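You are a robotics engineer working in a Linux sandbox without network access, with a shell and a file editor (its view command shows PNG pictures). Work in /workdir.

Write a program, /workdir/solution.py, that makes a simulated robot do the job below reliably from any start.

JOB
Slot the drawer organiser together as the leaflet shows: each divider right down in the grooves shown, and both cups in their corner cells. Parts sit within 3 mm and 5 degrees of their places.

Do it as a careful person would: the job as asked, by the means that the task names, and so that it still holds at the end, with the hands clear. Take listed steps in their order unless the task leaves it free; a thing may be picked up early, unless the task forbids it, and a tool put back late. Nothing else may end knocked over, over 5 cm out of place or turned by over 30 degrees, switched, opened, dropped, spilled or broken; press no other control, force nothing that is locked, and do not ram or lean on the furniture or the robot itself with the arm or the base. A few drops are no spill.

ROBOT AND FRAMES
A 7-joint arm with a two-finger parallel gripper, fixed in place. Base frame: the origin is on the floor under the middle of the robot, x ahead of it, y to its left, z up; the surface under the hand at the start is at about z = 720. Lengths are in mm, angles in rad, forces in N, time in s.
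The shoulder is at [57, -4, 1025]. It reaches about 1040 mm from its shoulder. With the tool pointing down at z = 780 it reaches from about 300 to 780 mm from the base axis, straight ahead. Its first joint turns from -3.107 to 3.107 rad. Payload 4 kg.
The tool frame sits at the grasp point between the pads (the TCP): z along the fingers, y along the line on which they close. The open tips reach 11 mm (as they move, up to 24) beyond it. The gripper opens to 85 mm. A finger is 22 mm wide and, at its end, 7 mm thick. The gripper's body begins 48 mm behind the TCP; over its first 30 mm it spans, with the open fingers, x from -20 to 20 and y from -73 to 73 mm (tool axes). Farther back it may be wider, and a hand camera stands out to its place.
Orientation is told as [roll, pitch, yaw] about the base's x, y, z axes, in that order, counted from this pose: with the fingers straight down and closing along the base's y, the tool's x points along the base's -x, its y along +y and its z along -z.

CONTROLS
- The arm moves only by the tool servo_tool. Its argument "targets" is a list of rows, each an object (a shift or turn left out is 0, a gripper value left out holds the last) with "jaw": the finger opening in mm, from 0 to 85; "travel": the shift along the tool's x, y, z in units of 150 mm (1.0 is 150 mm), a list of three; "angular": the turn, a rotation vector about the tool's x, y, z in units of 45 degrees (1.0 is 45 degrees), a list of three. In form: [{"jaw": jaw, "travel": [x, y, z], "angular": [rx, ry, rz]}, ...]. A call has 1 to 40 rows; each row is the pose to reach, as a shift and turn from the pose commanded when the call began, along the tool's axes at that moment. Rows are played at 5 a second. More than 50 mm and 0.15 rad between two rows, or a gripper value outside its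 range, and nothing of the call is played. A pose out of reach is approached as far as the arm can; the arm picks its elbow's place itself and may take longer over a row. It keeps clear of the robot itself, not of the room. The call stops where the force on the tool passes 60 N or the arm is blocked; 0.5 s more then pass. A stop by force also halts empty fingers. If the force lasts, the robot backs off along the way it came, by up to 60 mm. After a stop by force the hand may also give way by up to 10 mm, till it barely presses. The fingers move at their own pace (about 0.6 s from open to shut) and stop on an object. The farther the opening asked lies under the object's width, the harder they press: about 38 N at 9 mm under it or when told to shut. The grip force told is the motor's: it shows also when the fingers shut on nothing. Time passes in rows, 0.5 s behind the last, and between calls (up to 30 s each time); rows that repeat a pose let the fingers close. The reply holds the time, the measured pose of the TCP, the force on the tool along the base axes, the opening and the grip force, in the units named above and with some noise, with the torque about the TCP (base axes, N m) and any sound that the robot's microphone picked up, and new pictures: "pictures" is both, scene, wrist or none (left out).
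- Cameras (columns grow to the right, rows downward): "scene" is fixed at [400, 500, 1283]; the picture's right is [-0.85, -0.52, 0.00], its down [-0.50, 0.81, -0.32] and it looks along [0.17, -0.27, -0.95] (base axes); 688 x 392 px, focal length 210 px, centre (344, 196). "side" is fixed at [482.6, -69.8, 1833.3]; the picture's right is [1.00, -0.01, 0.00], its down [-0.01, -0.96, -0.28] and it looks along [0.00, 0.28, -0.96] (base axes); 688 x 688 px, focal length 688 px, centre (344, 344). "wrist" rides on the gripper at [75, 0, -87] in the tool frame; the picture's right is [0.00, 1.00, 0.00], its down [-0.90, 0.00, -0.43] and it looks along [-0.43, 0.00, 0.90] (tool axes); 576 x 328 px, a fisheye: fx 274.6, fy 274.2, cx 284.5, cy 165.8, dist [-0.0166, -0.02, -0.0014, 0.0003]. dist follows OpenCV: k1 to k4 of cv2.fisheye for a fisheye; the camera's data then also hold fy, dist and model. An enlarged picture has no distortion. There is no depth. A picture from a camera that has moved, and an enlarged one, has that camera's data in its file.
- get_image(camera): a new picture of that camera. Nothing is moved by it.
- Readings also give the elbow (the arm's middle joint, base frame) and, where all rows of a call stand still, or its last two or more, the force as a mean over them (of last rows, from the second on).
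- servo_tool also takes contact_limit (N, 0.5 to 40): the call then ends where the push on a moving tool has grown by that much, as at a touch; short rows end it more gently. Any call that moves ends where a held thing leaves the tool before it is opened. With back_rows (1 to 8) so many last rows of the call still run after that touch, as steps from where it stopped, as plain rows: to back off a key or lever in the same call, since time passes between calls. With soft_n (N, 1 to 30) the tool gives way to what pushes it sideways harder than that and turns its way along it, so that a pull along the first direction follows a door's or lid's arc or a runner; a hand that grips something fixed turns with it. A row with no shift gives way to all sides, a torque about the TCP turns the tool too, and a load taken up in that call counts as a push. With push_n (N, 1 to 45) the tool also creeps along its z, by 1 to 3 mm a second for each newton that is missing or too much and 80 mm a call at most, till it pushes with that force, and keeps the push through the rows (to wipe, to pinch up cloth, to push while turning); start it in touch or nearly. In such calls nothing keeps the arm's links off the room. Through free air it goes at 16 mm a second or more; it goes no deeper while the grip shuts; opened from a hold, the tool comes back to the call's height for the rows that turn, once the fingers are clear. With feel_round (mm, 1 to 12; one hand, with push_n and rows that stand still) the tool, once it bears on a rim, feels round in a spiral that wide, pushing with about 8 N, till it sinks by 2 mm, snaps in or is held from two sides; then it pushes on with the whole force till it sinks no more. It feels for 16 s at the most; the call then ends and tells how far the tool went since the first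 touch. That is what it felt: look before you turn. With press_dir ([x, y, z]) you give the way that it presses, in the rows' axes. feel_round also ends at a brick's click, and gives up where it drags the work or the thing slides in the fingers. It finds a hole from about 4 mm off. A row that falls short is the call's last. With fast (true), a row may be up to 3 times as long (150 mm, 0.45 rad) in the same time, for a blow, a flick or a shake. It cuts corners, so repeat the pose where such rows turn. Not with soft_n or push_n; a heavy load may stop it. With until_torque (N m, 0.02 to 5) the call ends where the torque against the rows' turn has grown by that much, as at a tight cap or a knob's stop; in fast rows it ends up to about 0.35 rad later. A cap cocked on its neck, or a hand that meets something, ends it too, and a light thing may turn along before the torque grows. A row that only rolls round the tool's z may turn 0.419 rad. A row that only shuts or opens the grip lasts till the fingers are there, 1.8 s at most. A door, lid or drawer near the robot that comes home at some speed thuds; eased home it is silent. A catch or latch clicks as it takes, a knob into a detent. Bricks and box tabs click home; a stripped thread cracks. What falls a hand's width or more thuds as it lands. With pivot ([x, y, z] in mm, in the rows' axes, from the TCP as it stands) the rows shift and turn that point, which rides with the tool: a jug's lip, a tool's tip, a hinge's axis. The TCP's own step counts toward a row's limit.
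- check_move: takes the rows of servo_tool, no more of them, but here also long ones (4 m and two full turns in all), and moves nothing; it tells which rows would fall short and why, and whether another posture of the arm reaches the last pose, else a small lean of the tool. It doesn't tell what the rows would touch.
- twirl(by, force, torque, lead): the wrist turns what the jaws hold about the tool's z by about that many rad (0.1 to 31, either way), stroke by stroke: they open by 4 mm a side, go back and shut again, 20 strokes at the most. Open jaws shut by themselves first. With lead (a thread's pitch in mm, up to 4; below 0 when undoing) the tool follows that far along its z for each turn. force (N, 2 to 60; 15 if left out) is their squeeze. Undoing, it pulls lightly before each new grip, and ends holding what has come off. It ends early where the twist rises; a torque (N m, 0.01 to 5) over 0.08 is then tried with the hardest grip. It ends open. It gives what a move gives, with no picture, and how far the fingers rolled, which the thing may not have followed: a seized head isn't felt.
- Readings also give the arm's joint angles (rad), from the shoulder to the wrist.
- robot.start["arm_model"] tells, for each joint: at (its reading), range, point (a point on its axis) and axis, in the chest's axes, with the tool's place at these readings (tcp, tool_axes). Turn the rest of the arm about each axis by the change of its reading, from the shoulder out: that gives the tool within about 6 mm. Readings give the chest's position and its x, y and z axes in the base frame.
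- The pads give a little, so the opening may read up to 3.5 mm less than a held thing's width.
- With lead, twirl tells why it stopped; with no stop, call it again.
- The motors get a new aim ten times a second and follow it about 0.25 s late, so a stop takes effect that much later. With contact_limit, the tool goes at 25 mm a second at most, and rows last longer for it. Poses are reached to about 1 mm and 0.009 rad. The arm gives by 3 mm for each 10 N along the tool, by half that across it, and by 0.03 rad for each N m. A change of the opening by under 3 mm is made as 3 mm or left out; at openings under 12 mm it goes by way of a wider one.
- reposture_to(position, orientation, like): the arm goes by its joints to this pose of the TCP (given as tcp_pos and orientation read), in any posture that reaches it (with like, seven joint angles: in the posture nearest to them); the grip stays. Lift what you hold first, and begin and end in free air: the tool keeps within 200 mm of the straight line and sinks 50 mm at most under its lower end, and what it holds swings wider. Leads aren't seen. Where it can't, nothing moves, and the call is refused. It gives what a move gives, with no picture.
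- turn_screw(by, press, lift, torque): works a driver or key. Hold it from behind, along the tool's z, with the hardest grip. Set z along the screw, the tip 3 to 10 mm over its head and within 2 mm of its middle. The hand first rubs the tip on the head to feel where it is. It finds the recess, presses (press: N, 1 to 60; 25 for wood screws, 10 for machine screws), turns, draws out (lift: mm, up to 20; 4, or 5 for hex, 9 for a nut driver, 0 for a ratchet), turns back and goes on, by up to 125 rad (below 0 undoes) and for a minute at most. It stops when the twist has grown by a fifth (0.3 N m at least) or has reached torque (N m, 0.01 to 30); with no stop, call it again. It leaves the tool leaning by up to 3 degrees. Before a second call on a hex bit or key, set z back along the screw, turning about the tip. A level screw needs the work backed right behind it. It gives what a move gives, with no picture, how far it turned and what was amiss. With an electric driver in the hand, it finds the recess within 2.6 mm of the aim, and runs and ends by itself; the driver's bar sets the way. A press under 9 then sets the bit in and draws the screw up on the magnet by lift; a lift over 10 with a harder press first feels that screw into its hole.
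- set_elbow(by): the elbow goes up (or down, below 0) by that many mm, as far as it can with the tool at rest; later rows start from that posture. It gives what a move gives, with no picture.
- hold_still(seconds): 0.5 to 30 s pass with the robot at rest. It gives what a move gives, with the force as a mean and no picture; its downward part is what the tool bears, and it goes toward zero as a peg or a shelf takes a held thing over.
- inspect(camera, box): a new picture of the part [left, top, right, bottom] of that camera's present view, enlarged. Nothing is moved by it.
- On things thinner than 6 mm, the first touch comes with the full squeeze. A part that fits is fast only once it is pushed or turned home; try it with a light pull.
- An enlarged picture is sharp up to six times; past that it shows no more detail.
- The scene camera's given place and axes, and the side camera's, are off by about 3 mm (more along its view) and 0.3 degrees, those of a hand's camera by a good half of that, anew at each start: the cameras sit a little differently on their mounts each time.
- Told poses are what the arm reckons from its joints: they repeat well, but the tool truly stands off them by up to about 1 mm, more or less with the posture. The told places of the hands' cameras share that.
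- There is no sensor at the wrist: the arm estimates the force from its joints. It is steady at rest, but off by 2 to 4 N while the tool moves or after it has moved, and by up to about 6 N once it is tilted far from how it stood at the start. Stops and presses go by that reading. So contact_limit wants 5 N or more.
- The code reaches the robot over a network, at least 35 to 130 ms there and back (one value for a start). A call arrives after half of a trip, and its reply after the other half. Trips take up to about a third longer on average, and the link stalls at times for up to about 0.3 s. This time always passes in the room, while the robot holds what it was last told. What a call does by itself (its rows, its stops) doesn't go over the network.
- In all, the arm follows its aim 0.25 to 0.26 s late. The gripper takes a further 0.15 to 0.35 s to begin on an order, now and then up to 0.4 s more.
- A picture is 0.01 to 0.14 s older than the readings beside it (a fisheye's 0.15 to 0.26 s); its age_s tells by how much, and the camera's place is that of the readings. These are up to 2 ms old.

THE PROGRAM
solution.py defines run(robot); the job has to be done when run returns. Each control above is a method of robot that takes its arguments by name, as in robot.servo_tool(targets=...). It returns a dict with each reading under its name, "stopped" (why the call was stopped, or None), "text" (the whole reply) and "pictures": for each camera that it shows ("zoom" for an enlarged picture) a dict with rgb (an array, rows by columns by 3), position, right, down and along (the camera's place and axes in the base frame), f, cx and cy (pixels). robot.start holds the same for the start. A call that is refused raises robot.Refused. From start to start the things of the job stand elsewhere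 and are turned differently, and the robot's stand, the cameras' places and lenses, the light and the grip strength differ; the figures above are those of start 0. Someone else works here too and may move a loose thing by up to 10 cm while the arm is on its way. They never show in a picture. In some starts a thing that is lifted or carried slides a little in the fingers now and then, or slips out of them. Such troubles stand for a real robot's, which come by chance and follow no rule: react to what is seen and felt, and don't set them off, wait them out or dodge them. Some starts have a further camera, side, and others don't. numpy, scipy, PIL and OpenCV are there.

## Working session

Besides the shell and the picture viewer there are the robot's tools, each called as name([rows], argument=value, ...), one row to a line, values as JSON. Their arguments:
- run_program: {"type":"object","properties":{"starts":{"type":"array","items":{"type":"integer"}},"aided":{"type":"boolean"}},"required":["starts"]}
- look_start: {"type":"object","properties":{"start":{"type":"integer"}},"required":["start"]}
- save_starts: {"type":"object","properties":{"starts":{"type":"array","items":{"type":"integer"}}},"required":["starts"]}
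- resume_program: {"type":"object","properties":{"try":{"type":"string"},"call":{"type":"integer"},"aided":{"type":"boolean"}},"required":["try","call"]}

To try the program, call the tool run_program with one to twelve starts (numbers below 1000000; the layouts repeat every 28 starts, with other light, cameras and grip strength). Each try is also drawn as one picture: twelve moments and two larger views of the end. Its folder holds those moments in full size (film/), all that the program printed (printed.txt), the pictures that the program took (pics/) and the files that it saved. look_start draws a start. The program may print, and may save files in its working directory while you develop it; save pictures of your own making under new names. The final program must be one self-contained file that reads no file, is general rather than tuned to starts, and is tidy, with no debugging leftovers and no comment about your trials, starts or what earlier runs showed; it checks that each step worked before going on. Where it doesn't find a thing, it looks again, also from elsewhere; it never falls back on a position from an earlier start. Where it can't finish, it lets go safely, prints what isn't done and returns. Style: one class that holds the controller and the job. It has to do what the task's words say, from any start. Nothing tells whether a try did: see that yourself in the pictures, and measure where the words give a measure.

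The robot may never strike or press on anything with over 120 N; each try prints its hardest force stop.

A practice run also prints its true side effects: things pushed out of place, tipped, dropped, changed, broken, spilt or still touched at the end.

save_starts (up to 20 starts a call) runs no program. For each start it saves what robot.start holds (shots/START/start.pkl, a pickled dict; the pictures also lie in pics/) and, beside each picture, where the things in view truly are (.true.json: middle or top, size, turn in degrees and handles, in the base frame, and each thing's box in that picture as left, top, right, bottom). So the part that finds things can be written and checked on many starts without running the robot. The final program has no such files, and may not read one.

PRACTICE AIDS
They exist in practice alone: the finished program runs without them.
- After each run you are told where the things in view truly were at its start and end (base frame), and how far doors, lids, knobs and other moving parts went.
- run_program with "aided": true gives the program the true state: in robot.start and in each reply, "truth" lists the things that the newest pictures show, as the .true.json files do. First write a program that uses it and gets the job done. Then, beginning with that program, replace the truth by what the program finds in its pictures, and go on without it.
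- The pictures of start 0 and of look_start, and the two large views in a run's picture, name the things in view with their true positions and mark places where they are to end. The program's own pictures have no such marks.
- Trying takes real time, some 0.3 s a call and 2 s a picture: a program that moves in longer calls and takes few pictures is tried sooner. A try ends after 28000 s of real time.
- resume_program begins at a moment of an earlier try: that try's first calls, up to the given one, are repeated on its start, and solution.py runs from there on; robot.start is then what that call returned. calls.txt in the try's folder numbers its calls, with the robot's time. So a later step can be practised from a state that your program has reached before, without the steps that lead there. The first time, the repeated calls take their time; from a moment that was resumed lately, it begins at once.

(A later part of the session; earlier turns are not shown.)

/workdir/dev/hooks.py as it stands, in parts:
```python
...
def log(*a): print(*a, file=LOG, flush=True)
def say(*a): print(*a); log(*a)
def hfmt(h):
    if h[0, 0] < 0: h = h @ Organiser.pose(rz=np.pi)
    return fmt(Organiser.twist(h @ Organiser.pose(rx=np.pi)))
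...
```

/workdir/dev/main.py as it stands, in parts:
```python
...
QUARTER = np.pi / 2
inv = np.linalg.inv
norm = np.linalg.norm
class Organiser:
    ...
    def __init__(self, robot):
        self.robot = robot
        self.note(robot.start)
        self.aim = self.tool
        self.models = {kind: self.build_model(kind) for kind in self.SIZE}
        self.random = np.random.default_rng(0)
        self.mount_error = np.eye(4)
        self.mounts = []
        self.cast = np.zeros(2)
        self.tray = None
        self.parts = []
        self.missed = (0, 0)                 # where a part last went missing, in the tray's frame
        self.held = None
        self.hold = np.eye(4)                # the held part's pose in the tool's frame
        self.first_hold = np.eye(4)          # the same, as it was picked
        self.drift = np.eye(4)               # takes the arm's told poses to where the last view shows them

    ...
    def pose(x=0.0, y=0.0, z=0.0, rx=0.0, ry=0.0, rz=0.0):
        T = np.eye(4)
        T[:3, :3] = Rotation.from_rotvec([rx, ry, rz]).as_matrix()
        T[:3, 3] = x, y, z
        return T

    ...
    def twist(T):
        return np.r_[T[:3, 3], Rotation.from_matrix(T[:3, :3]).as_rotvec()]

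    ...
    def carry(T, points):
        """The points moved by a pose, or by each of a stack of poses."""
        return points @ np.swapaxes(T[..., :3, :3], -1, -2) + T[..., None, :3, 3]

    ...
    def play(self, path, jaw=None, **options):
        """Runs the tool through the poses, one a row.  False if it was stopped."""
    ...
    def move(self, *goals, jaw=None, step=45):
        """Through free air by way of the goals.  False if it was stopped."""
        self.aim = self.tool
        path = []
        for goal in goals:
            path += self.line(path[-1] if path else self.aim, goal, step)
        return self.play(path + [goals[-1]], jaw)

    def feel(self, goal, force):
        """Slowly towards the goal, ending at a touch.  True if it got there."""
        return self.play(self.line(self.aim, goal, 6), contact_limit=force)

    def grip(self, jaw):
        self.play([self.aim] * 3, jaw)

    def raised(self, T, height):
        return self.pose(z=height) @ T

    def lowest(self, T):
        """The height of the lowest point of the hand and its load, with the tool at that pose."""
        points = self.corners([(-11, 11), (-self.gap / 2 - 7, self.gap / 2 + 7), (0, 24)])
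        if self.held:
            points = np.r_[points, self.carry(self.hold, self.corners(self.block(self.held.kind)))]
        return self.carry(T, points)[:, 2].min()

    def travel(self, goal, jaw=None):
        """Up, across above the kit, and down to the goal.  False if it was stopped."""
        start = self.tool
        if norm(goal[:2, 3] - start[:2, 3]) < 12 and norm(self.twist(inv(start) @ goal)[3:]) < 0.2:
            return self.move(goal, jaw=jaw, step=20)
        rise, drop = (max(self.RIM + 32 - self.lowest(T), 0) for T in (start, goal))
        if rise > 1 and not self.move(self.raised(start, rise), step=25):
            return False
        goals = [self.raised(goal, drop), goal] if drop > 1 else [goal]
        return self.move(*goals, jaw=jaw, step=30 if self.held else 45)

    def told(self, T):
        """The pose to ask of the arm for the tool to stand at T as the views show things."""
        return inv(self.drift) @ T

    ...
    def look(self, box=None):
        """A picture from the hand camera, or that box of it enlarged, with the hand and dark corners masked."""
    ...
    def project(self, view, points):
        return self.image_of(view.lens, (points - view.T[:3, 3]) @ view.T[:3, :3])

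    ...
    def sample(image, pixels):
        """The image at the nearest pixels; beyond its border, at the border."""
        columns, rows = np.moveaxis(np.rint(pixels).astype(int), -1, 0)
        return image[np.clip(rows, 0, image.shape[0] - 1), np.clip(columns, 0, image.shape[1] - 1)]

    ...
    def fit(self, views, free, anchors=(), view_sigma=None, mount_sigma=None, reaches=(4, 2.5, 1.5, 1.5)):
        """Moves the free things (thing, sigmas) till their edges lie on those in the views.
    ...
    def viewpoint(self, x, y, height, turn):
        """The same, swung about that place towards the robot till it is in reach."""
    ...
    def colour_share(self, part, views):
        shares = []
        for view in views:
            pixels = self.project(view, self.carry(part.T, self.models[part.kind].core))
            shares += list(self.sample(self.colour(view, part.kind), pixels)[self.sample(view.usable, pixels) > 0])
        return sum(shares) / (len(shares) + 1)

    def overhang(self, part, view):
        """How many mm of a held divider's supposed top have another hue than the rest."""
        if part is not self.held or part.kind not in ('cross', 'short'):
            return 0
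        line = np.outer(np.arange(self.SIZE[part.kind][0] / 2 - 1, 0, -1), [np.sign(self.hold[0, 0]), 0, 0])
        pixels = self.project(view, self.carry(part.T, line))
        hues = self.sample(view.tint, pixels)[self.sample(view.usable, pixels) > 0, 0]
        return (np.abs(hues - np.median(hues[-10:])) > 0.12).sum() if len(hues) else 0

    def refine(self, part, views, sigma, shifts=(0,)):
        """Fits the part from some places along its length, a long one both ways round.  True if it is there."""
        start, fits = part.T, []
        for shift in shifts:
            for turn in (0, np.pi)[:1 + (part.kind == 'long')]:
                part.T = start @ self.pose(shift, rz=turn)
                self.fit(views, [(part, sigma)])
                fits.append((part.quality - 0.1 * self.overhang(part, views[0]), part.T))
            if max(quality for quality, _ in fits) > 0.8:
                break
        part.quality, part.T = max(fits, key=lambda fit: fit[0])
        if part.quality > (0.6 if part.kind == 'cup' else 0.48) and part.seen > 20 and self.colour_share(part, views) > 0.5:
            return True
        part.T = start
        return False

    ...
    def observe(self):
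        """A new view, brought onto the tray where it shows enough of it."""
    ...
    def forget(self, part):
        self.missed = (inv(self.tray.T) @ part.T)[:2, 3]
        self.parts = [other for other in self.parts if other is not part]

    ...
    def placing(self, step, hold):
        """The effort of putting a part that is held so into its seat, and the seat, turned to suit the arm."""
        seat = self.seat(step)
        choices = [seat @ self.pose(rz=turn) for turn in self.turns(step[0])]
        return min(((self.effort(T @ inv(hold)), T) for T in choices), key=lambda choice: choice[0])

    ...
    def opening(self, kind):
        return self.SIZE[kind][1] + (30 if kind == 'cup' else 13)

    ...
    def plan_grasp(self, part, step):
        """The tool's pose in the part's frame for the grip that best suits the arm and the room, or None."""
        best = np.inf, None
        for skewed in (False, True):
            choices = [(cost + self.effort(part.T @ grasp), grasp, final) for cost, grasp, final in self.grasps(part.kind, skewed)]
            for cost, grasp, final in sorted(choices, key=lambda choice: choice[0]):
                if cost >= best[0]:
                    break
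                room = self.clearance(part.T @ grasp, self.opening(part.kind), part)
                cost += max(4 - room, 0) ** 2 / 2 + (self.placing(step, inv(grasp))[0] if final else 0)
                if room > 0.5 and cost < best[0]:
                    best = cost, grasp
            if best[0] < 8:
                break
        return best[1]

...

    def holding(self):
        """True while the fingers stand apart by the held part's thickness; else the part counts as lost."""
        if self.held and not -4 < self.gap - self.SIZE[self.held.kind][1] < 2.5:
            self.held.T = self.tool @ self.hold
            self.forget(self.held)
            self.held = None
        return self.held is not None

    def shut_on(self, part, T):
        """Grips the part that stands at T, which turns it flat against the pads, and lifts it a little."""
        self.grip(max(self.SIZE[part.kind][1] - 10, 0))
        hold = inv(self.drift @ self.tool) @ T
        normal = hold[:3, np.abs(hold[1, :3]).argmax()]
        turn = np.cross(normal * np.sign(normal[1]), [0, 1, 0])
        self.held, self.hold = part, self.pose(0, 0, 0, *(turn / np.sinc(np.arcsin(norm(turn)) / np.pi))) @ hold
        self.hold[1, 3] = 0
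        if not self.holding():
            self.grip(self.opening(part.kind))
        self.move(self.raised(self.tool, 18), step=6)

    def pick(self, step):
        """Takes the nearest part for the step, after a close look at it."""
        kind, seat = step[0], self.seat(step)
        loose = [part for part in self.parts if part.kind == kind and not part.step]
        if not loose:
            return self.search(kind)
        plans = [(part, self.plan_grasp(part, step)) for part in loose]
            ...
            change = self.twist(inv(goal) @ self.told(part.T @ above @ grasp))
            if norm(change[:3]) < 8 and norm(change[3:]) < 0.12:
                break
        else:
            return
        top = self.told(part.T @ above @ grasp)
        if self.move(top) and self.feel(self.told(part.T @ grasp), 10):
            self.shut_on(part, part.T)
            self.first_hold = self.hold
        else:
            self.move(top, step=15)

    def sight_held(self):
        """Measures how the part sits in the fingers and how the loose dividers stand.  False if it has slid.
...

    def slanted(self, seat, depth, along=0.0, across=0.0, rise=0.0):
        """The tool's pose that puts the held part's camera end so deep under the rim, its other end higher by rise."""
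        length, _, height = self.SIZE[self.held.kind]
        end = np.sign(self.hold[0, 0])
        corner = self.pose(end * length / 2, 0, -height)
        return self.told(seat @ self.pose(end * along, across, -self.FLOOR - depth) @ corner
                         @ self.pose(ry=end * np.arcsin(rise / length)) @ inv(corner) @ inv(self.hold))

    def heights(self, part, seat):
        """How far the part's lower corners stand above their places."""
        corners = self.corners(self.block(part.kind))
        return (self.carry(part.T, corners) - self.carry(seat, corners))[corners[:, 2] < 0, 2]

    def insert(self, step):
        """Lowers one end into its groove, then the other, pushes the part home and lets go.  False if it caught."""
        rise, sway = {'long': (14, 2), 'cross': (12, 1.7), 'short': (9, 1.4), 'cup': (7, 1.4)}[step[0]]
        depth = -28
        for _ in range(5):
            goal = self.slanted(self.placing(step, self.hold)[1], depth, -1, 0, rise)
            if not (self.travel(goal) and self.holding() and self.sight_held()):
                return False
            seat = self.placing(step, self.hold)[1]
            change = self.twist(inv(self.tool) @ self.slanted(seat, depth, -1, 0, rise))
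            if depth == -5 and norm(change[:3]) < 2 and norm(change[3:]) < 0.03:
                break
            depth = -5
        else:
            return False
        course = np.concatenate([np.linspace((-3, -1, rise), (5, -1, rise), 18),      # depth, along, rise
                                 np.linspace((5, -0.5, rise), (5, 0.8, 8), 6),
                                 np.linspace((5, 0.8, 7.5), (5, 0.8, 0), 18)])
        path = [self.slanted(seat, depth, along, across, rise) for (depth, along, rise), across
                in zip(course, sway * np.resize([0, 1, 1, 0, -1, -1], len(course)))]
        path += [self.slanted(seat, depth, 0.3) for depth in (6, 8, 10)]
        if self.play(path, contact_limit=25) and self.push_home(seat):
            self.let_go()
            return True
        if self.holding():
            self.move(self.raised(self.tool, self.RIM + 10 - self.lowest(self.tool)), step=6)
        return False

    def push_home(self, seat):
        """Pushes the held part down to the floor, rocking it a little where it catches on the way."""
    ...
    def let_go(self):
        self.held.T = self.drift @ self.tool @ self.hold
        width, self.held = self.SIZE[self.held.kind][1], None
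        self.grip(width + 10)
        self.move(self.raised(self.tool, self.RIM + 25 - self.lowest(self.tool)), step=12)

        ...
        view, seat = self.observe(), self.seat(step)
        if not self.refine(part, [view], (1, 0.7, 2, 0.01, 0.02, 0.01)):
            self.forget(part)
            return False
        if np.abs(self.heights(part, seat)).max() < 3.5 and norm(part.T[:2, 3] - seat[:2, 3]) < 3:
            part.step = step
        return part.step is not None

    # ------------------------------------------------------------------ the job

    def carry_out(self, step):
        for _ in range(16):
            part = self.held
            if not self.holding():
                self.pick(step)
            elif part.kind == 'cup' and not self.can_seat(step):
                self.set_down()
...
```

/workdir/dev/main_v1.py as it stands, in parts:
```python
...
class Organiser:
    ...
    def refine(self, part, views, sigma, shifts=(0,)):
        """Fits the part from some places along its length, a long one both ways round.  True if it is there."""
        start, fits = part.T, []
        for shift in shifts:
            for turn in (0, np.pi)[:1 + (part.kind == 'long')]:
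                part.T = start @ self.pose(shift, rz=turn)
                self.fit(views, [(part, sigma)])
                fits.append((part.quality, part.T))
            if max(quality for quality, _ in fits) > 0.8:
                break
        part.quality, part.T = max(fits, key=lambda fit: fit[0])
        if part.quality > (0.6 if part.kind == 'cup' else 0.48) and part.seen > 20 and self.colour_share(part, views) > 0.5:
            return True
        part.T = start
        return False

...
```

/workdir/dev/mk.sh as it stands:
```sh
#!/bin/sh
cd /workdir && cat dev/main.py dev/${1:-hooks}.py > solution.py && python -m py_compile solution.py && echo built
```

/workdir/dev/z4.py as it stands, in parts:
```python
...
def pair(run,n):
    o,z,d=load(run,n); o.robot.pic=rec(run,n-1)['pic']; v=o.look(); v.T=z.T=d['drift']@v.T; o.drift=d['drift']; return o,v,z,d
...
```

```bash
cd /workdir; cat dev/hooks.py; cat dev/off.py
```

```text
# ---- dev hooks ----
import pickle, time, traceback
np.set_printoptions(suppress=True, linewidth=200, precision=2)
DATA = True
LOG = open('log.txt', 'w')
def log(*a): print(*a, file=LOG, flush=True)
def say(*a): print(*a); log(*a)
def hfmt(h):
    if h[0, 0] < 0: h = h @ Organiser.pose(rz=np.pi)
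    return fmt(Organiser.twist(h @ Organiser.pose(rx=np.pi)))
def fmt(t): return '[%.1f %.1f %.1f | %.1f %.1f %.2f]' % (*t[:3], *np.degrees(t[3:]))
class Counter:
    def __init__(s, r): s.r = r; s.n = 0; s.start = r.start; s.Refused = r.Refused; s.truth = None
    def __getattr__(s, k):
        f = getattr(s.r, k)
        def g(**kw):
            s.n += 1; r = f(**kw); s.truth = r.get('truth'); return r
        return g
class Dev(Organiser):
    n = 0
    def rel(self, T): return fmt(self.twist(inv(self.tray.T) @ T)) if self.tray else fmt(self.twist(T))
    def look(self, box=None):
        v = super().look(box); self.n += 1; v.n = self.n
        pickle.dump(dict(pic=v.lens, tool=self.tool, gap=self.gap, mount=self.mount_error, mounts=self.mounts, cast=self.cast, tray=self.tray, parts=self.parts,
                         held=self.held, hold=self.hold, joints=self.reply['joint angles'], box=box, call=self.robot.n, truth=self.robot.truth, drift=self.drift), open('v%03d.pkl' % self.n, 'wb'))
        return v
    def observe(self):
        v = super().observe()
        log('  view', v.n, 'call', self.robot.n, 'tool', self.rel(v.tool @ self.DOWN), 'trayq %.2f/%d' % (self.tray.quality, self.tray.seen), 'drift', fmt(self.twist(inv(v.tool) @ self.drift @ v.tool)))
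        return v
    def play(self, path, jaw=None, **o):
        ok = super().play(path, jaw, **o); r = self.reply
        e = self.twist(inv(path[-1]) @ self.tool)
        if not ok or o or norm(e[:3]) > 1.5 or norm(e[3:]) > 0.02:
            log('    play', self.robot.n, len(path), o, 'stop:', r['stopped'] and r['stopped'][:40], 'F', r['wrist_force'], 'gap', r['finger_gap'], 'err', fmt(e), 'q', np.round(r['joint angles'], 1) if not o else '')
        if r['stopped'] and not o: say('STOP', self.robot.n, r['stopped'])
        if 'sound' in r['text'] or 'heard' in r['text']: say('SOUND', self.robot.n, [l for l in r['text'].split('\n') if 'sound' in l or 'heard' in l])
        return ok
    def refine(self, part, views, sigma, shifts=(0,)):
        ok = super().refine(part, views, sigma, shifts)
        if len(views) <= 2: log('    refine', part.kind, ok, 'q %.2f/%d col %.2f' % (part.quality, part.seen, self.colour_share(part, views)), self.rel(part.T), hfmt(inv(self.drift @ self.tool) @ part.T) if part is self.held else '')
        return ok
    def sight_held(self):
        old = self.hold; ok = super().sight_held(); log('    hold', ok, 'change', fmt(self.twist(inv(old) @ self.hold)), 'now', hfmt(self.hold))
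        if not ok: say('SLID', self.n, hfmt(self.hold))
        return ok
    def pick(self, step):
        log('pick', step, 'call', self.robot.n); super().pick(step); log('  picked', bool(self.held), self.gap, hfmt(self.hold))
        if not self.held: say('NOPICK', step[:3], self.n)
    def regrip(self, step):
        say('REGRIP', step[:3], 'call', self.robot.n, hfmt(self.hold)); super().regrip(step); log('  regripped', hfmt(self.hold))
    def push_home(self, seat):
        ok = super().push_home(seat)
        if self.held: log('    home', ok, self.heights(Record(kind=self.held.kind, T=self.drift @ self.tool @ self.hold), seat), 'seat', self.rel(seat))
        return ok
    def forget(self, part): say('FORGET', part.kind, self.rel(part.T), 'view', self.n, 'call', self.robot.n); super().forget(part)
    fails = 0
    def insert(self, step):
        log('insert', step, 'call', self.robot.n); ok = super().insert(step)
        if not ok: say('NOINSERT', step[:3], 'view', self.n, 'call', self.robot.n); self.fails += 1
        if self.fails > 7: raise RuntimeError('dev: too many')
        return ok
    def set_down(self): say('setdown', self.robot.n); super().set_down()
    def seek(self, kind, views, near):
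        p = super().seek(kind, views, near); log('seek', kind, near, p and (self.rel(p.T), round(p.quality, 2))); return p
    def seated(self, part, step):
        ok = super().seated(part, step); log('  seated', ok, self.heights(part, self.seat(step)))
        if not ok: say('NOTSEATED', step[:3], self.n)
        return ok
    def survey(self):
        super().survey(); log('tray', self.twist(self.tray.T), round(self.tray.quality, 2), 'mount', self.twist(self.mount_error) * [1, 1, 1, 1e3, 1e3, 1e3], 'cast', self.cast)
        log(' '.join('%s%.2f' % (p.kind[0], p.quality) for p in self.parts), len(self.parts))
def run(robot):
    o = Dev(Counter(robot)); t = time.time()
    try: o.work()
    except Exception: say(traceback.format_exc()[-600:])
    say('placed', sum(bool(p.step) for p in o.parts), 'views', o.n, 'real', round(time.time() - t))
import sys,time,pickle,glob; sys.path.insert(0,'dev')
from main import *
from col import centre
from vis import save
np.set_printoptions(suppress=True, linewidth=200, precision=2)
TR=lambda s: Organiser.pose(*centre(s%28)[:2],777,rz=-np.pi/4)
class Fake:
    def __init__(s,start): s.start=start
    def get_image(s,camera): return {'pictures':{'wrist':s.pic}}
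def mk(s): 
    return Organiser(Fake(pickle.load(open(f'shots/{s%28}/start.pkl','rb'))))
def rec(run,n): return pickle.load(open(f'runs/{run}/v{n:03d}.pkl','rb'))
def feed(o,run,n,state=False):
    d=rec(run,n); o.robot.pic=d['pic']; o.tool=d['tool']; o.gap=d['gap']
    if state:
        o.mount_error=d['mount']; o.mounts=d['mounts']; o.cast=d['cast']; o.tray=d['tray']; o.parts=d['parts']; o.held=d['held']; o.hold=d['hold']
    return o.look()
def rel(o,T):
    t = o.twist(inv(o.tray.T) @ T); return '[%.1f %.1f %.1f | %.1f %.1f %.2f]' % (*t[:3], *np.degrees(t[3:]))
def draw(o,view,things,k=1.5,box=None):
    im=np.asarray(view.lens['rgb']).copy(); im[view.usable==0]=im[view.usable==0]//4*3+np.uint8([0,0,40])
    im=cv2.resize(im,None,fx=k,fy=k,interpolation=cv2.INTER_CUBIC)
    for t in things:
        ch=o.in_sight(view,t); q=(o.project(view,o.carry(t.T,o.models[t.kind].edges.point[ch]))+.5)*k-.5
        for x,y in np.rint(q).astype(int):
            if k>=3: cv2.circle(im,(int(x),int(y)),1,(0,255,255),-1)
            else: im[y,x]=(0,255,255)
    if box: im=im[int(box[1]*k):int(box[3]*k),int(box[0]*k):int(box[2]*k)]
    return im
def grid(f,ims,c=2):
    while len(ims)%c: ims.append(ims[0]*0)
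    save(f,np.vstack([np.hstack(ims[i:i+c]) for i in range(0,len(ims),c)]))
```

```bash
cd /workdir; cat dev/z5.py; echo ----; cat dev/z4.py | head -30; echo ----; cat dev/z2.py | head -30; echo ----; cat dev/z6.py; ls runs
```

```text
from z4 import *
import re
for run in sys.argv[1:]:
    N=len(glob.glob(f'runs/{run}/v*.pkl')); out=[]; last=None
    for n in range(8,N+1):
        d=rec(run,n)
        if not d['box']: continue
        o,v,z,d=pair(run,n); p=o.held; tool=o.drift@v.tool; b=p.T=tool@o.hold
        o.fit([z],[(p,(2,0.7,1e-3,1e-5,1e-5,0.003))]); c=o.twist(inv(b)@p.T)
        out.append('%d%s %.0f%+.1f'%(n,p.kind[0],p.quality*100,c[0]*np.sign(o.hold[0,0]))+('!%d'%o.overhang(p,z) if o.overhang(p,z) else ''))
    print(run,' '.join(out))
----
from z2 import *
def hfmt(h):
    if h[0, 0] < 0: h = h @ Organiser.pose(rz=np.pi)
    t=Organiser.twist(h @ Organiser.pose(rx=np.pi)); return np.r_[t[:3],np.degrees(t[4:])]
def pair(run,n):
    o,z,d=load(run,n); o.robot.pic=rec(run,n-1)['pic']; v=o.look(); v.T=z.T=d['drift']@v.T; o.drift=d['drift']; return o,v,z,d
if __name__=='__main__':
  for run,n0,ns in (('012_start113',10,range(10,101,6)),('012_start114',10,range(10,60,6)),('012_start114',78,range(78,195,8))):
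    h0=rec(run,n0)['hold']; print(run,hfmt(h0))
    for n in ns:
        o,v,z,d=pair(run,n)
        if not d['box']: continue
        p=o.held or min(o.parts,key=lambda p:norm(p.T[:3,3]-(v.tool@h0)[:3,3])); o.held=p
        tool=o.drift@v.tool; out=[]
        for vs in ([z],):
            p.T=tool@h0; o.fit(vs,[(p,(5,1,5,1e-4,0.1,0.003))],reaches=(4,2.5,1.5,1.5)); out.append('%s %.2f'%((hfmt(inv(tool)@p.T)-hfmt(h0))[:4].round(1),p.quality))
        print(n,*out,sep=' | ')
----
from off import *
def load(run,n):
    s=int(run.split('start')[1]); o=mk(s); d=rec(run,n)
    o.robot.inspect=lambda camera,box: {'pictures':{'zoom':d['pic']}}
    o.robot.pic=d['pic']; o.tool=d['tool']; o.gap=d['gap']; o.mount_error=d['mount']; o.mounts=d['mounts']; o.cast=d['cast']; o.tray=d['tray']; o.parts=d['parts']; o.held=d['held']; o.hold=d['hold']
    return o,o.look(d.get('box')),d
def prof(o,v,hold,x0,x1,half):
    T=v.tool@hold; ys=np.arange(-half-2,half+2.01,0.02); xs=np.sign(hold[0,0])*np.arange(x0,x1,0.2)
    P=np.stack([*np.meshgrid(xs,ys),np.zeros((len(ys),len(xs)))],-1); q=o.project(v,o.carry(T,P.reshape(-1,3))).reshape(len(ys),len(xs),2).astype(np.float32)
    return ys,cv2.remap(np.asarray(v.lens['rgb'],np.float32),q[...,0],q[...,1],cv2.INTER_CUBIC).mean(1)
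def plot(ys,p,W=500,H=130):
    im=np.full((H,W,3),255,np.uint8); X=lambda y:((y-ys[0])/(ys[-1]-ys[0])*W)
    for y in range(int(ys[0]),int(ys[-1])+1): cv2.line(im,(int(X(y)),0),(int(X(y)),H),(200,200,200) if y else (0,0,0))
    for c in range(3): cv2.polylines(im,[np.c_[X(ys),H-p[:,c]/240*H].astype(np.int32)],False,tuple(int(k) for k in np.eye(3)[c]*200),1,cv2.LINE_AA)
    im[-1]=0; return im
if __name__=='__main__':
    run=sys.argv[1]; ns=list(map(int,sys.argv[2:])); hold=rec(run,ns[0])['hold']; ims=[]
    for i,n in enumerate(ns):
        o,v,d=load(run,n); half=round(d['gap'])/2
        for j,(a,b) in enumerate(((20,40),(70,90))): ims.append(plot(*prof(o,v,hold,a,b,half)))
    grid('v/a.png',ims,2)
----
from z4 import *
import re
for run in sys.argv[1:]:
    L=open(f'runs/{run}/log.txt').read().split('\n'); out=[]; emp=[]
    for i,l in enumerate(L):
        if l.startswith('insert'): step=eval(l[7:l.index(' call')])
        m=re.match(r'  view (\d+)',l)
        if m: n=int(m[1])
        if l.startswith('  seated'):
            s=int(run.split('start')[1]); o=mk(s); feed(o,run,n,True); v=o.observe(); seat=o.seat(step)
            p=min(o.parts,key=lambda p:norm(p.T[:3,3]-seat[:3,3])); sg=(0.7,0.5,2,0.005,0.02,0.005)
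            p.T=seat; o.fit([v],[(p,sg)]); out.append('%s %.0f/%.0f h%.1f'%(p.kind[0],p.quality*100,o.colour_share(p,[v])*100,np.abs(o.heights(p,seat)).max()))
            k=o.PLAN.index(step)
            for st in o.PLAN[k+1:k+2]:
                q=Record(kind=st[0],T=o.seat(st),step=None); o.fit([v],[(q,sg)]); emp.append('%s %.0f/%.0f'%(q.kind[0],q.quality*100,o.colour_share(q,[v])*100))
    print(run,' '.join(out)); print('   empty',' '.join(emp))
002_start1
004_start6
005_start6
006_start6
007_start6
008_start1
008_start9
009_start112
009_start118
009_start119
009_start122
009_start123
009_start127
009_start130
009_start132
009_start134
009_start135
009_start137
009_start139
010_start113
011_start113
012_start113
012_start114
013_start113
013_start114
014_start118
014_start121
014_start122
014_start123
014_start128
014_start134
```

```bash
cd /workdir; export OMP_NUM_THREADS=1 OPENBLAS_NUM_THREADS=1; cat > dev/z7.py <<'E'
from z4 import *
for run in sys.argv[1:]:
    N=len(glob.glob(f'runs/{run}/v*.pkl')); out=[]
    for n in range(8,N+1):
        d=rec(run,n)
        if not d['box']: continue
        o,v,z,d=pair(run,n); p=o.held; tool=o.drift@v.tool; b=tool@o.hold; fits=[]
        for sh in range(-14,15,2):
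            p.T=b@o.pose(sh); o.fit([z],[(p,(2,0.7,1e-3,1e-5,1e-5,0.003))]); c=o.twist(inv(b)@p.T)[0]*np.sign(o.hold[0,0])
            fits.append((p.quality-0.1*o.overhang(p,z)-0.08*(abs(c)>1.3),p.quality,c))
        s,q,c=max(fits); alt=max([f for f in fits if abs(f[2]-c)>1.5],default=(0,0,0))
        out.append('%d%s %.0f%+.1f(%.0f)'%(n,p.kind[0],q*100,c,(s-alt[0])*100))
    print(run,' '.join(out))
E
(python dev/z7.py 014_start118 014_start121 014_start122 > /tmp/a.txt &  python dev/z7.py 014_start123 014_start128 014_start134 > /tmp/b.txt; wait); cat /tmp/a.txt /tmp/b.txt
```

```text
014_start118 10l 92-0.6(33) 12l 92-0.0(30) 16l 89-0.8(33) 18l 86+0.0(37) 22c 80-0.0(18) 24c 88-0.0(27) 28c 83-0.1(20) 30c 91+0.0(25) 34s 99-0.2(27) 36s 100-0.0(31) 40s 99-0.4(26) 42s 99-0.0(14) 46s 100-1.0(29) 48s 100-0.0(37) 52s 99-0.7(38) 54s 99-0.0(31) 58s 100-0.5(20) 60s 100-0.0(24)
014_start121 10l 84-0.9(40) 12l 89-0.0(42) 14l 78-0.1(37) 16l 81-0.1(38) 20l 88-0.4(38) 22l 87+0.0(37) 26c 90-1.3(10) 28c 88-0.0(20) 32c 88-1.1(15) 34c 87-0.0(13) 38s 92-0.9(22) 40s 100+0.5(21) 44s 100+0.5(29) 46s 100+0.0(26) 50s 100-0.4(22) 52s 100+0.0(18) 56s 100-0.3(19) 58s 100+0.6(10) 62s 97+1.4(5) 64s 100-0.0(16) 66s 100+0.0(23) 68s 100+0.1(14)
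014_start122 10l 92-0.2(34) 12l 90-0.0(31) 16l 89-0.6(33) 18l 88-0.1(31) 22c 85-1.0(22) 24c 93-0.0(27) 28c 88-0.8(28) 30c 84+0.0(20) 34s 100-1.0(31) 36s 100-0.0(23) 40s 97-0.7(15) 42s 99-0.0(23) 46s 100-0.2(18) 48s 100-0.1(21) 52s 99-0.7(39) 54s 99+0.0(23) 58s 90-1.4(11) 60s 97-0.0(31) 62s 81-4.9(14) 64s 55-0.1(6) 66s 70+9.1(4) 68s 71-1.0(17) 70s 69+0.2(10) 72s 55+0.6(8) 74s 71+8.1(3) 76s 69+14.5(0) 78s 66-0.4(1) 80s 65-4.1(4) 82s 57-13.1(12) 84s 78+13.2(18) 86s 73+14.5(9) 88s 73+11.8(15) 90s 64+11.9(10) 92s 31+13.3(4) 94s 71+5.6(11) 96s 87-1.4(32) 98s 61+13.1(3) 100s 87-0.2(43) 102s 71+0.5(10) 104s 77-0.5(21) 106s 79+0.9(34)
014_start123 10l 97-0.5(34) 12l 98-0.0(28) 16l 88-0.5(36) 18l 91-0.0(39) 22c 99-0.2(22) 24c 95+0.1(27) 28c 92+0.4(21) 30c 92+0.0(19) 34s 99-0.0(23) 36s 100-0.1(18) 40s 99-0.6(29) 42s 100-0.0(16) 46s 100-0.1(19) 48s 100-0.1(13) 52s 93-0.6(28) 54s 92+0.1(32) 56s 92+1.2(18) 58s 90-0.0(40) 60s 82+0.8(18) 62s 89+0.7(4) 64s 92-0.4(31) 66s 90+0.8(14) 68s 85-5.2(12) 70s 88-0.5(33) 72s 81+2.2(8) 74s 99-4.0(35) 76s 90+0.5(6) 78s 100-4.4(32) 80s 87+0.9(23) 82s 71+0.1(7) 84s 90+1.0(9)
014_start128 10l 83-0.8(31) 12l 78-0.4(29) 16l 97-0.6(54) 18l 97-11.0(48) 20l 52+0.1(3) 22l 100-12.9(52) 24l 98+0.0(51) 29c 87+0.1(25) 31c 84+0.0(14) 37c 97+0.0(32) 39c 97-0.0(30) 43s 100-0.2(34) 45s 100-0.0(26) 49s 89+5.5(8) 51s 81-0.3(0) 53s 95+0.7(14) 55s 100-1.4(23) 57s 100-0.0(35) 61s 99+0.1(34) 63s 100-0.0(44) 67s 96+1.2(18) 69s 100-0.0(22) 73s 100-0.3(39) 75s 100+0.0(18)
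014_start134 10l 96-0.5(46) 12l 94-0.1(50) 16l 90-0.5(38) 18l 84+0.0(34) 22c 94+0.1(25) 24c 93-0.4(15) 28c 93+0.5(25) 30c 88-0.5(12) 34s 100-0.2(41) 36s 100-0.0(52) 40s 100-0.7(21) 42s 100+0.0(18) 44s 80-12.4(3) 46s 100+13.4(18) 48s 93+2.1(9) 50s 100+0.3(32) 52s 100-0.1(21) 56s 100-0.1(45) 58s 100-0.0(23) 62s 100-0.4(24) 64s 100+0.0(22) 68s 100-0.3(23) 70s 97-0.0(13) 72s 86-4.8(2) 74s 94+1.3(15) 76s 95+0.0(10) 78s 67-3.8(8) 80s 70+0.9(2) 82s 68-15.7(2) 84s 80+0.0(3) 86s 69-8.4(6) 88s 74+11.1(4) 90s 69+0.2(2) 92s 74+0.3(12) 94s 81+0.1(12) 96s 90+1.3(23) 98s 81-0.4(15)
```

```bash
cd /workdir; cp dev/main.py dev/main_v2.py; cat > /tmp/ed.py <<'E'
import re
s=open('dev/main.py').read()
def sub(a,b,new):
    global s
    i=s.index(a); j=s.index(b,i); s=s[:i]+new+s[j:]
def rep(a,b):
    global s
    assert s.count(a)==1,(a,s.count(a)); s=s.replace(a,b)
sub("    def overhang(self","    def refine(",'')
rep("fits.append((part.quality - 0.1 * self.overhang(part, views[0]), part.T))","fits.append((part.quality, part.T))")
rep("""        rise, drop = (max(self.RIM + 32 - self.lowest(T), 0) for T in (start, goal))
""","""        level = self.RIM + 32 + (0.08 * self.SIZE[self.held.kind][0] if self.held else 0)
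        rise, drop = (max(level - self.lowest(T), 0) for T in (start, goal))
""")
rep("            if best[0] < 8:\n","            if best[0] < 12:\n")
sub("    def holding(self","    def pick(",'''    def holding(self):
        """True while the fingers stand apart by the held part's thickness; else the part counts as lost."""
        if self.held and not -4 < self.gap - self.SIZE[self.held.kind][1] < (14 if self.held.kind == 'cup' else 2.5):
            self.held.T = self.tool @ self.hold
            self.forget(self.held)
            self.held = None
        return self.held is not None

    def shut_on(self, part, T):
        """Grips the part that stands at T, which as a rule turns it flat against the pads.  True if it is held."""
        width = self.SIZE[part.kind][1]
        self.grip(max(width - 10, 0))
        self.held, self.hold = part, inv(self.drift @ self.tool) @ T
        if self.gap < width + 2.5:
            normal = self.hold[:3, np.abs(self.hold[1, :3]).argmax()]
            turn = np.cross(normal * np.sign(normal[1]), [0, 1, 0])
            self.hold = self.pose(0, 0, 0, *(turn / np.sinc(np.arcsin(norm(turn)) / np.pi))) @ self.hold
        self.hold[1, 3] = 0
        if not self.holding():
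            self.grip(self.opening(part.kind))
        return self.holding()

    def lift(self):
        self.move(self.raised(self.tool, 18), step=6)

''')
rep("""            self.first_hold = self.hold
        else:
            self.move(top, step=15)
""","""            self.first_hold = self.hold
            self.lift()
        else:
            self.move(top, step=15)
""")
sub("    def sight_held(","    def slanted(",'''    def overhang(self, view):
        """How many mm of the held divider's supposed top have another hue than the rest."""
        part = self.held
        line = np.outer(np.arange(self.SIZE[part.kind][0] / 2 - 1, 0, -1), [np.sign(self.hold[0, 0]), 0, 0])
        pixels = self.project(view, self.carry(part.T, line))
        hues = self.sample(view.tint, pixels)[self.sample(view.usable, pixels) > 0, 0]
        return (np.abs(hues - np.median(hues[-10:])) > 0.12).sum() if len(hues) and part.kind != 'long' else 0

    def fit_held(self, view):
        """Fits the held divider's top in an enlarged picture, and gives its shift along its length.

        The top tells height and pitch poorly, so these stay: a change in them shows as a shift or a poor fit."""
        part, close = self.held, self.look([184, 0, 384, 200])
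        close.T = view.T
        start, fits = self.drift @ view.tool @ self.hold, []
        for shift in range(-14, 15, 2):
            part.T = start @ self.pose(shift)
            self.fit([close], [(part, (2, 0.7, 1e-3, 1e-5, 1e-5, 0.003))])
            shift = (inv(start) @ part.T)[0, 3]
            fits.append((part.quality - 0.1 * self.overhang(close) - 0.08 * (abs(shift) > 1.6), part.quality, part.T, shift))
        _, part.quality, part.T, shift = max(fits, key=lambda fit: fit[0])
        return shift

    def sight_held(self):
        """Measures how the part sits in the fingers and how the loose dividers stand.  False if it has slid."""
        view, part = self.observe(), self.held
        tool = self.drift @ view.tool
        part.T = tool @ self.hold
        self.fit([view], [(other, (0.2, 0.2, 0.02, 1e-4, 1e-4, 0.001)) for other in self.parts if other.step])
        if part.kind == 'cup':
            steady = self.refine(part, [view], (3, 3, 3, 0.05, 0.05, 0.04), (0, -4, 4))
        else:
            steady = abs(self.fit_held(view)) < 1.6 and part.quality > 0.68
        if steady:
            self.hold = inv(tool) @ part.T
        return steady

    def regrip(self, step):
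        """Stands the divider on the tray's rim, lets it settle between loose fingers and grips it as at first."""
        kind, x, y, _ = step
        part, self.hold = self.held, self.first_hold
        wall = (0, np.sign(y) * 100) if kind == 'long' else (np.sign(x) * 176, 0)
        place = self.placing(step, self.hold)[1]
        place[:3, 3] = (self.tray.T @ self.pose(*wall, 40))[:3, 3]
        if not (self.travel(self.told(self.raised(place, 45) @ inv(self.hold))) and self.holding()):
            return
        self.observe()
        self.move(self.told(self.raised(place, 40) @ inv(self.hold)), step=10)
        if self.feel(self.told(self.raised(place, -12) @ inv(self.hold)), 8) or not self.holding():
            return
        for _ in range(3):
            self.grip(self.SIZE[kind][1] + 4)
            self.move(self.told(place @ inv(self.first_hold)), step=6)
            if not self.shut_on(part, place):
                break
            view = self.observe()
            shift = self.fit_held(view)
            self.hold, place = inv(self.drift @ view.tool) @ part.T, place @ self.pose(shift)
            if abs(shift) < 2.5:
                break
        self.lift()

''')
rep("""        if self.play(path, contact_limit=25) and self.push_home(seat):
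""","""        if self.play(path, contact_limit=25) and self.tool[2, 3] < path[-1][2, 3] + 5 and self.push_home(seat):
""")
rep("""        width, self.held = self.SIZE[self.held.kind][1], None
        self.grip(width + 10)
""","""        self.held = None
        self.grip(self.gap + 11)
""")
sub("    def seated(","    # ------------------------------------------------------------------ the job",'''    def at_home(self, part, step, views):
        """True if the views show the part right down in its seat."""
        before, seat = part.T, self.seat(step)
        part.T = seat
        self.fit(views, [(part, (0.7, 0.5, 2, 0.005, 0.02, 0.005))])
        if part.quality > 0.55 and self.colour_share(part, views) > 0.6 and np.abs(self.heights(part, seat)).max() < 3:
            return True
        part.T = before
        return False

    def seated(self, part, step):
        """Looks at a part that was let go, if need be from several sides; if it is home, it counts as placed."""
        _, x, y, _ = step
        views = []
        for dx, dy in ((-45 * (part.kind != 'long'), 0), (45, 0), (-90, 30)):
            self.travel(self.viewpoint(x + dx, y / 2 + dy, 100, -QUARTER), jaw=85)
            views.append(self.observe())
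            if self.at_home(part, step, views[-1:]) or self.at_home(part, step, views):
                part.step = step
                return True
        if not self.refine(part, views, (2, 2, 6, 0.03, 0.1, 0.02)):
            self.forget(part)
        return False

''')
open('dev/main.py','w').write(s)
h=open('dev/hooks.py').read()
h=h.replace("    def pick(self, step):","""    def fit_held(self, view):
        s = super().fit_held(view); log('    fit_held %d q %.2f shift %.1f' % (self.n, self.held.quality, s)); self.last = (round(self.held.quality, 2), round(s, 1)); return s
    def at_home(self, part, step, views):
        ok = super().at_home(part, step, views); log('    at_home', ok, 'q %.2f col %.2f' % (part.quality, self.colour_share(part, views)), self.heights(part, self.seat(step)))
        if not ok: say('nothome', step[:3], self.n)
        return ok
    last = None
    def pick(self, step):""").replace("say('SLID', self.n, hfmt(self.hold))","say('SLID', self.n, self.held.kind, self.last)")
open('dev/hooks.py','w').write(h)
E
python /tmp/ed.py && sh dev/mk.sh
```

```text
built
```

run_program(starts=[122,123,134,114,141,142], aided=true)

```text
start 122: the program ran to its end; ended at 481 s after 249 calls; force stops 0; side effects: none; picture: runs/015_start122/film.png
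truly, at the start (base frame, mm): long divider middle [368.0, 241.0, 752.0], turned -45.0 degrees; cross divider middle [302.0, 497.0, 752.0], turned -45.0 degrees; square cup middle [245.0, 711.0, 747.0], turned -131.0 degrees; long divider middle [558.0, 431.0, 752.0], turned -45.0 degrees; cross divider middle [624.0, 175.0, 752.0], turned -45.0 degrees; square cup middle [750.0, 134.0, 759.0], turned -45.0 degrees; short divider middle [308.0, 576.0, 752.0], turned -45.0 degrees; short divider middle [226.0, 495.0, 752.0], turned -45.0 degrees; short divider middle [704.0, 180.0, 752.0], turned -45.0 degrees; short divider middle [622.0, 99.0, 752.0], turned -45.0 degrees; short divider middle [661.0, 60.0, 752.0], turned -45.0 degrees; bamboo drawer tray middle [463.0, 336.0, 754.0], turned -45.0 degrees; organiser kit board middle [463.0, 336.0, 732.0], turned -45.0 degrees
truly, at the end (base frame, mm): long divider middle [441.0, 313.0, 757.0], turned -45.0 degrees; cross divider middle [544.0, 257.0, 757.0], turned -45.0 degrees; square cup middle [520.0, 189.0, 764.0], turned -135.0 degrees; long divider middle [488.0, 360.0, 757.0], turned -45.0 degrees; cross divider middle [500.0, 301.0, 757.0], turned -45.0 degrees; square cup middle [613.0, 283.0, 764.0], turned -45.0 degrees; short divider middle [430.0, 464.0, 757.0], turned -45.0 degrees; short divider middle [469.0, 425.0, 757.0], turned -45.0 degrees; short divider middle [508.0, 387.0, 757.0], turned -45.0 degrees; short divider middle [422.0, 379.0, 757.0], turned -45.0 degrees; short divider middle [337.0, 371.0, 757.0], turned -45.0 degrees; bamboo drawer tray middle [464.0, 336.0, 754.0], turned -45.0 degrees; organiser kit board middle [463.0, 336.0, 732.0], turned -45.0 degrees; organiser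 leaflet middle [690.0, 567.0, 853.0], turned -38.0 degrees
truly, parts that move: vice handle turns from 0 (shut) to 4900 (open) degrees: 0 at the start, 0 to 0 on the way, 0 at the end; vice jaw slides from -2 (shut) to 55 (open) mm: -2 at the start, -2 to -2 on the way, -2 at the end
placed 11 views 70 real 313

start 123: the program ran to its end; ended at 509 s after 265 calls; force stops 0; side effects: none; picture: runs/015_start123/film.png
truly, at the start (base frame, mm): long divider middle [475.0, 206.0, 752.0], turned -45.0 degrees; cross divider middle [408.0, 462.0, 752.0], turned -45.0 degrees; square cup middle [399.0, 639.0, 759.0], turned -40.0 degrees; long divider middle [664.0, 395.0, 752.0], turned -45.0 degrees; cross divider middle [730.0, 139.0, 752.0], turned -45.0 degrees; square cup middle [940.0, 80.0, 753.0], turned 141.0 degrees; short divider middle [414.0, 541.0, 752.0], turned -45.0 degrees; short divider middle [332.0, 460.0, 752.0], turned -45.0 degrees; short divider middle [810.0, 145.0, 752.0], turned -45.0 degrees; short divider middle [728.0, 63.0, 752.0], turned -45.0 degrees; short divider middle [767.0, 25.0, 752.0], turned -45.0 degrees
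truly, at the end (base frame, mm): long divider middle [547.0, 278.0, 757.0], turned -45.0 degrees; cross divider middle [649.0, 222.0, 757.0], turned -45.0 degrees; square cup middle [718.0, 247.0, 764.0], turned -45.0 degrees; long divider middle [593.0, 325.0, 757.0], turned -45.0 degrees; cross divider middle [606.0, 266.0, 757.0], turned -45.0 degrees; square cup middle [626.0, 154.0, 764.0], turned 135.0 degrees; short divider middle [536.0, 429.0, 757.0], turned -45.0 degrees; short divider middle [574.0, 390.0, 757.0], turned -45.0 degrees; short divider middle [528.0, 344.0, 757.0], turned -44.0 degrees; short divider middle [613.0, 351.0, 757.0], turned -45.0 degrees; short divider middle [442.0, 336.0, 757.0], turned -45.0 degrees; bamboo drawer tray middle [570.0, 301.0, 754.0], turned -45.0 degrees; organiser kit board middle [569.0, 301.0, 732.0], turned -45.0 degrees; organiser leaflet middle [741.0, 559.0, 853.0], turned -42.0 degrees
truly, parts that move: vice handle turns from 0 (shut) to 4900 (open) degrees: 0 at the start, 0 to 0 on the way, 0 at the end; vice jaw slides from -2 (shut) to 55 (open) mm: -2 at the start, -2 to -2 on the way, -2 at the end
setdown 234
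placed 11 views 72 real 327

start 134: the program ran to its end; ended at 522 s after 264 calls; force stops 0; side effects: none; picture: runs/015_start134/film.png
truly, at the start (base frame, mm): long divider middle [404.0, 276.0, 752.0], turned -45.0 degrees; cross divider middle [337.0, 532.0, 752.0], turned -45.0 degrees; square cup middle [307.0, 669.0, 759.0], turned 76.0 degrees; long divider middle [616.0, 491.0, 740.0], turned 137.0 degrees; cross divider middle [660.0, 210.0, 752.0], turned -45.0 degrees; square cup middle [865.0, 147.0, 753.0], turned 38.0 degrees; short divider middle [343.0, 612.0, 752.0], turned -45.0 degrees; short divider middle [262.0, 530.0, 752.0], turned -45.0 degrees; short divider middle [739.0, 216.0, 752.0], turned -45.0 degrees; short divider middle [658.0, 134.0, 752.0], turned -45.0 degrees; short divider middle [697.0, 95.0, 752.0], turned -45.0 degrees; bamboo drawer tray middle [499.0, 371.0, 754.0], turned -45.0 degrees; organiser kit board middle [499.0, 371.0, 732.0], turned -45.0 degrees
truly, at the end (base frame, mm): long divider middle [476.0, 349.0, 757.0], turned -45.0 degrees; cross divider middle [579.0, 293.0, 757.0], turned -45.0 degrees; square cup middle [648.0, 317.0, 764.0], turned 45.0 degrees; long divider middle [523.0, 395.0, 757.0], turned -45.0 degrees; cross divider middle [535.0, 337.0, 757.0], turned -45.0 degrees; square cup middle [555.0, 225.0, 764.0], turned 45.0 degrees; short divider middle [465.0, 500.0, 757.0], turned -45.0 degrees; short divider middle [504.0, 461.0, 757.0], turned -45.0 degrees; short divider middle [543.0, 422.0, 757.0], turned -45.0 degrees; short divider middle [457.0, 415.0, 757.0], turned -45.0 degrees; short divider middle [371.0, 407.0, 757.0], turned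 -45.0 degrees; bamboo drawer tray middle [499.0, 372.0, 754.0], turned -45.0 degrees; organiser kit board middle [499.0, 371.0, 732.0], turned -45.0 degrees; organiser leaflet middle [743.0, 595.0, 853.0], turned -53.0 degrees
truly, parts that move: vice handle turns from 0 (shut) to 4900 (open) degrees: 0 at the start, 0 to 0 on the way, 0 at the end; vice jaw slides from -2 (shut) to 55 (open) mm: -2 at the start, -2 to -2 on the way, -2 at the end
nothome ('short', -5, 66.2) 49
nothome ('short', -5, 66.2) 49
setdown 214
placed 11 views 72 real 398

start 114: the program ran to its end; ended at 463 s after 248 calls; force stops 0; side effects: none; picture: runs/015_start114/film.png
truly, at the start (base frame, mm): long divider middle [404.0, 276.0, 752.0], turned -45.0 degrees; cross divider middle [337.0, 532.0, 752.0], turned -45.0 degrees; square cup middle [242.0, 704.0, 754.0], turned 91.0 degrees; long divider middle [593.0, 466.0, 752.0], turned -45.0 degrees; cross divider middle [660.0, 210.0, 752.0], turned -45.0 degrees; square cup middle [785.0, 170.0, 759.0], turned -45.0 degrees; short divider middle [343.0, 612.0, 752.0], turned -45.0 degrees; short divider middle [262.0, 530.0, 752.0], turned -45.0 degrees; short divider middle [739.0, 216.0, 752.0], turned -45.0 degrees; short divider middle [658.0, 134.0, 752.0], turned -45.0 degrees; short divider middle [697.0, 95.0, 752.0], turned -45.0 degrees; bamboo drawer tray middle [499.0, 371.0, 754.0], turned -45.0 degrees; organiser kit board middle [499.0, 371.0, 732.0], turned -45.0 degrees
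truly, at the end (base frame, mm): long divider middle [476.0, 349.0, 757.0], turned -45.0 degrees; cross divider middle [579.0, 293.0, 757.0], turned -45.0 degrees; square cup middle [555.0, 225.0, 764.0], turned 45.0 degrees; long divider middle [523.0, 395.0, 757.0], turned -45.0 degrees; cross divider middle [535.0, 337.0, 757.0], turned -45.0 degrees; square cup middle [649.0, 318.0, 764.0], turned -45.0 degrees; short divider middle [465.0, 500.0, 757.0], turned -45.0 degrees; short divider middle [504.0, 461.0, 757.0], turned -45.0 degrees; short divider middle [543.0, 422.0, 757.0], turned -45.0 degrees; short divider middle [457.0, 415.0, 757.0], turned -45.0 degrees; short divider middle [372.0, 407.0, 757.0], turned -45.0 degrees; bamboo drawer tray middle [499.0, 372.0, 754.0], turned -45.0 degrees; organiser kit board middle [499.0, 371.0, 732.0], turned -45.0 degrees; organiser leaflet middle [705.0, 613.0, 853.0], turned -53.0 degrees
truly, parts that move: vice handle turns from 0 (shut) to 4900 (open) degrees: 0 at the start, 0 to 0 on the way, 0 at the end; vice jaw slides from -2 (shut) to 55 (open) mm: -2 at the start, -2 to -2 on the way, -2 at the end
placed 11 views 69 real 318

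start 141: the program ran to its end; ended at 501 s after 269 calls; force stops 0; side effects: none; picture: runs/015_start141/film.png
truly, at the start (base frame, mm): long divider middle [368.0, 241.0, 752.0], turned -45.0 degrees; cross divider middle [302.0, 497.0, 752.0], turned -45.0 degrees; square cup middle [285.0, 653.0, 759.0], turned 108.0 degrees; long divider middle [558.0, 431.0, 752.0], turned -45.0 degrees; cross divider middle [624.0, 175.0, 752.0], turned -45.0 degrees; square cup middle [750.0, 134.0, 759.0], turned -45.0 degrees; short divider middle [308.0, 576.0, 752.0], turned -45.0 degrees; short divider middle [226.0, 495.0, 752.0], turned -45.0 degrees; short divider middle [704.0, 180.0, 752.0], turned -45.0 degrees; short divider middle [622.0, 99.0, 752.0], turned -45.0 degrees; short divider middle [661.0, 60.0, 752.0], turned -45.0 degrees; bamboo drawer tray middle [463.0, 336.0, 754.0], turned -45.0 degrees; organiser kit board middle [463.0, 336.0, 732.0], turned -45.0 degrees; organiser leaflet middle [704.0, 540.0, 853.0], turned -46.0 degrees
truly, at the end (base frame, mm): long divider middle [441.0, 313.0, 757.0], turned -45.0 degrees; cross divider middle [543.0, 257.0, 757.0], turned -45.0 degrees; square cup middle [519.0, 189.0, 764.0], turned 45.0 degrees; long divider middle [487.0, 360.0, 757.0], turned -45.0 degrees; cross divider middle [499.0, 301.0, 757.0], turned -45.0 degrees; square cup middle [613.0, 282.0, 764.0], turned -45.0 degrees; short divider middle [429.0, 464.0, 757.0], turned -45.0 degrees; short divider middle [468.0, 426.0, 757.0], turned -45.0 degrees; short divider middle [507.0, 387.0, 757.0], turned -45.0 degrees; short divider middle [422.0, 379.0, 757.0], turned -45.0 degrees; short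 divider middle [337.0, 371.0, 757.0], turned -45.0 degrees; bamboo drawer tray middle [464.0, 336.0, 754.0], turned -45.0 degrees; organiser kit board middle [463.0, 336.0, 732.0], turned -45.0 degrees; organiser leaflet middle [704.0, 540.0, 853.0], turned -46.0 degrees
truly, parts that move: vice handle turns from 0 (shut) to 4900 (open) degrees: 0 at the start, 0 to 0 on the way, 0 at the end; vice jaw slides from -2 (shut) to 55 (open) mm: -2 at the start, -2 to -2 on the way, -2 at the end
NOINSERT ('short', -115, 66.2) view 36 call 115
REGRIP ('short', -115, 66.2) call 115 [-0.8 0.1 3.7 | 0.0 -0.3 -0.00]
nothome ('short', -60, 0) 62
nothome ('short', -60, 0) 62
placed 11 views 77 real 332

start 142: the program ran to its end; ended at 464 s after 249 calls; force stops 0; side effects: none; picture: runs/015_start142/film.png
truly, at the start (base frame, mm): long divider middle [404.0, 276.0, 752.0], turned -45.0 degrees; cross divider middle [337.0, 532.0, 752.0], turned -45.0 degrees; square cup middle [243.0, 704.0, 754.0], turned 91.0 degrees; long divider middle [593.0, 466.0, 752.0], turned -45.0 degrees; cross divider middle [660.0, 210.0, 752.0], turned -45.0 degrees; square cup middle [785.0, 170.0, 759.0], turned -45.0 degrees; short divider middle [343.0, 612.0, 752.0], turned -45.0 degrees; short divider middle [262.0, 530.0, 752.0], turned -45.0 degrees; short divider middle [739.0, 216.0, 752.0], turned -45.0 degrees; short divider middle [658.0, 134.0, 752.0], turned -45.0 degrees; short divider middle [697.0, 95.0, 752.0], turned -45.0 degrees; bamboo drawer tray middle [499.0, 371.0, 754.0], turned -45.0 degrees; organiser kit board middle [499.0, 371.0, 732.0], turned -45.0 degrees
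truly, at the end (base frame, mm): long divider middle [476.0, 348.0, 757.0], turned -45.0 degrees; cross divider middle [579.0, 292.0, 757.0], turned -45.0 degrees; square cup middle [555.0, 224.0, 764.0], turned 45.0 degrees; long divider middle [523.0, 395.0, 757.0], turned -45.0 degrees; cross divider middle [535.0, 336.0, 757.0], turned -45.0 degrees; square cup middle [648.0, 318.0, 764.0], turned -45.0 degrees; short divider middle [465.0, 500.0, 757.0], turned -45.0 degrees; short divider middle [504.0, 461.0, 757.0], turned -45.0 degrees; short divider middle [543.0, 422.0, 757.0], turned -45.0 degrees; short divider middle [457.0, 415.0, 757.0], turned -44.0 degrees; short divider middle [372.0, 407.0, 757.0], turned -45.0 degrees; bamboo drawer tray middle [500.0, 371.0, 754.0], turned -45.0 degrees; organiser kit board middle [499.0, 371.0, 732.0], turned -45.0 degrees; organiser leaflet middle [705.0, 612.0, 853.0], turned -53.0 degrees
truly, parts that move: vice handle turns from 0 (shut) to 4900 (open) degrees: 0 at the start, 0 to 0 on the way, 0 at the end; vice jaw slides from -2 (shut) to 55 (open) mm: -2 at the start, -2 to -2 on the way, -2 at the end
placed 11 views 70 real 318
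```

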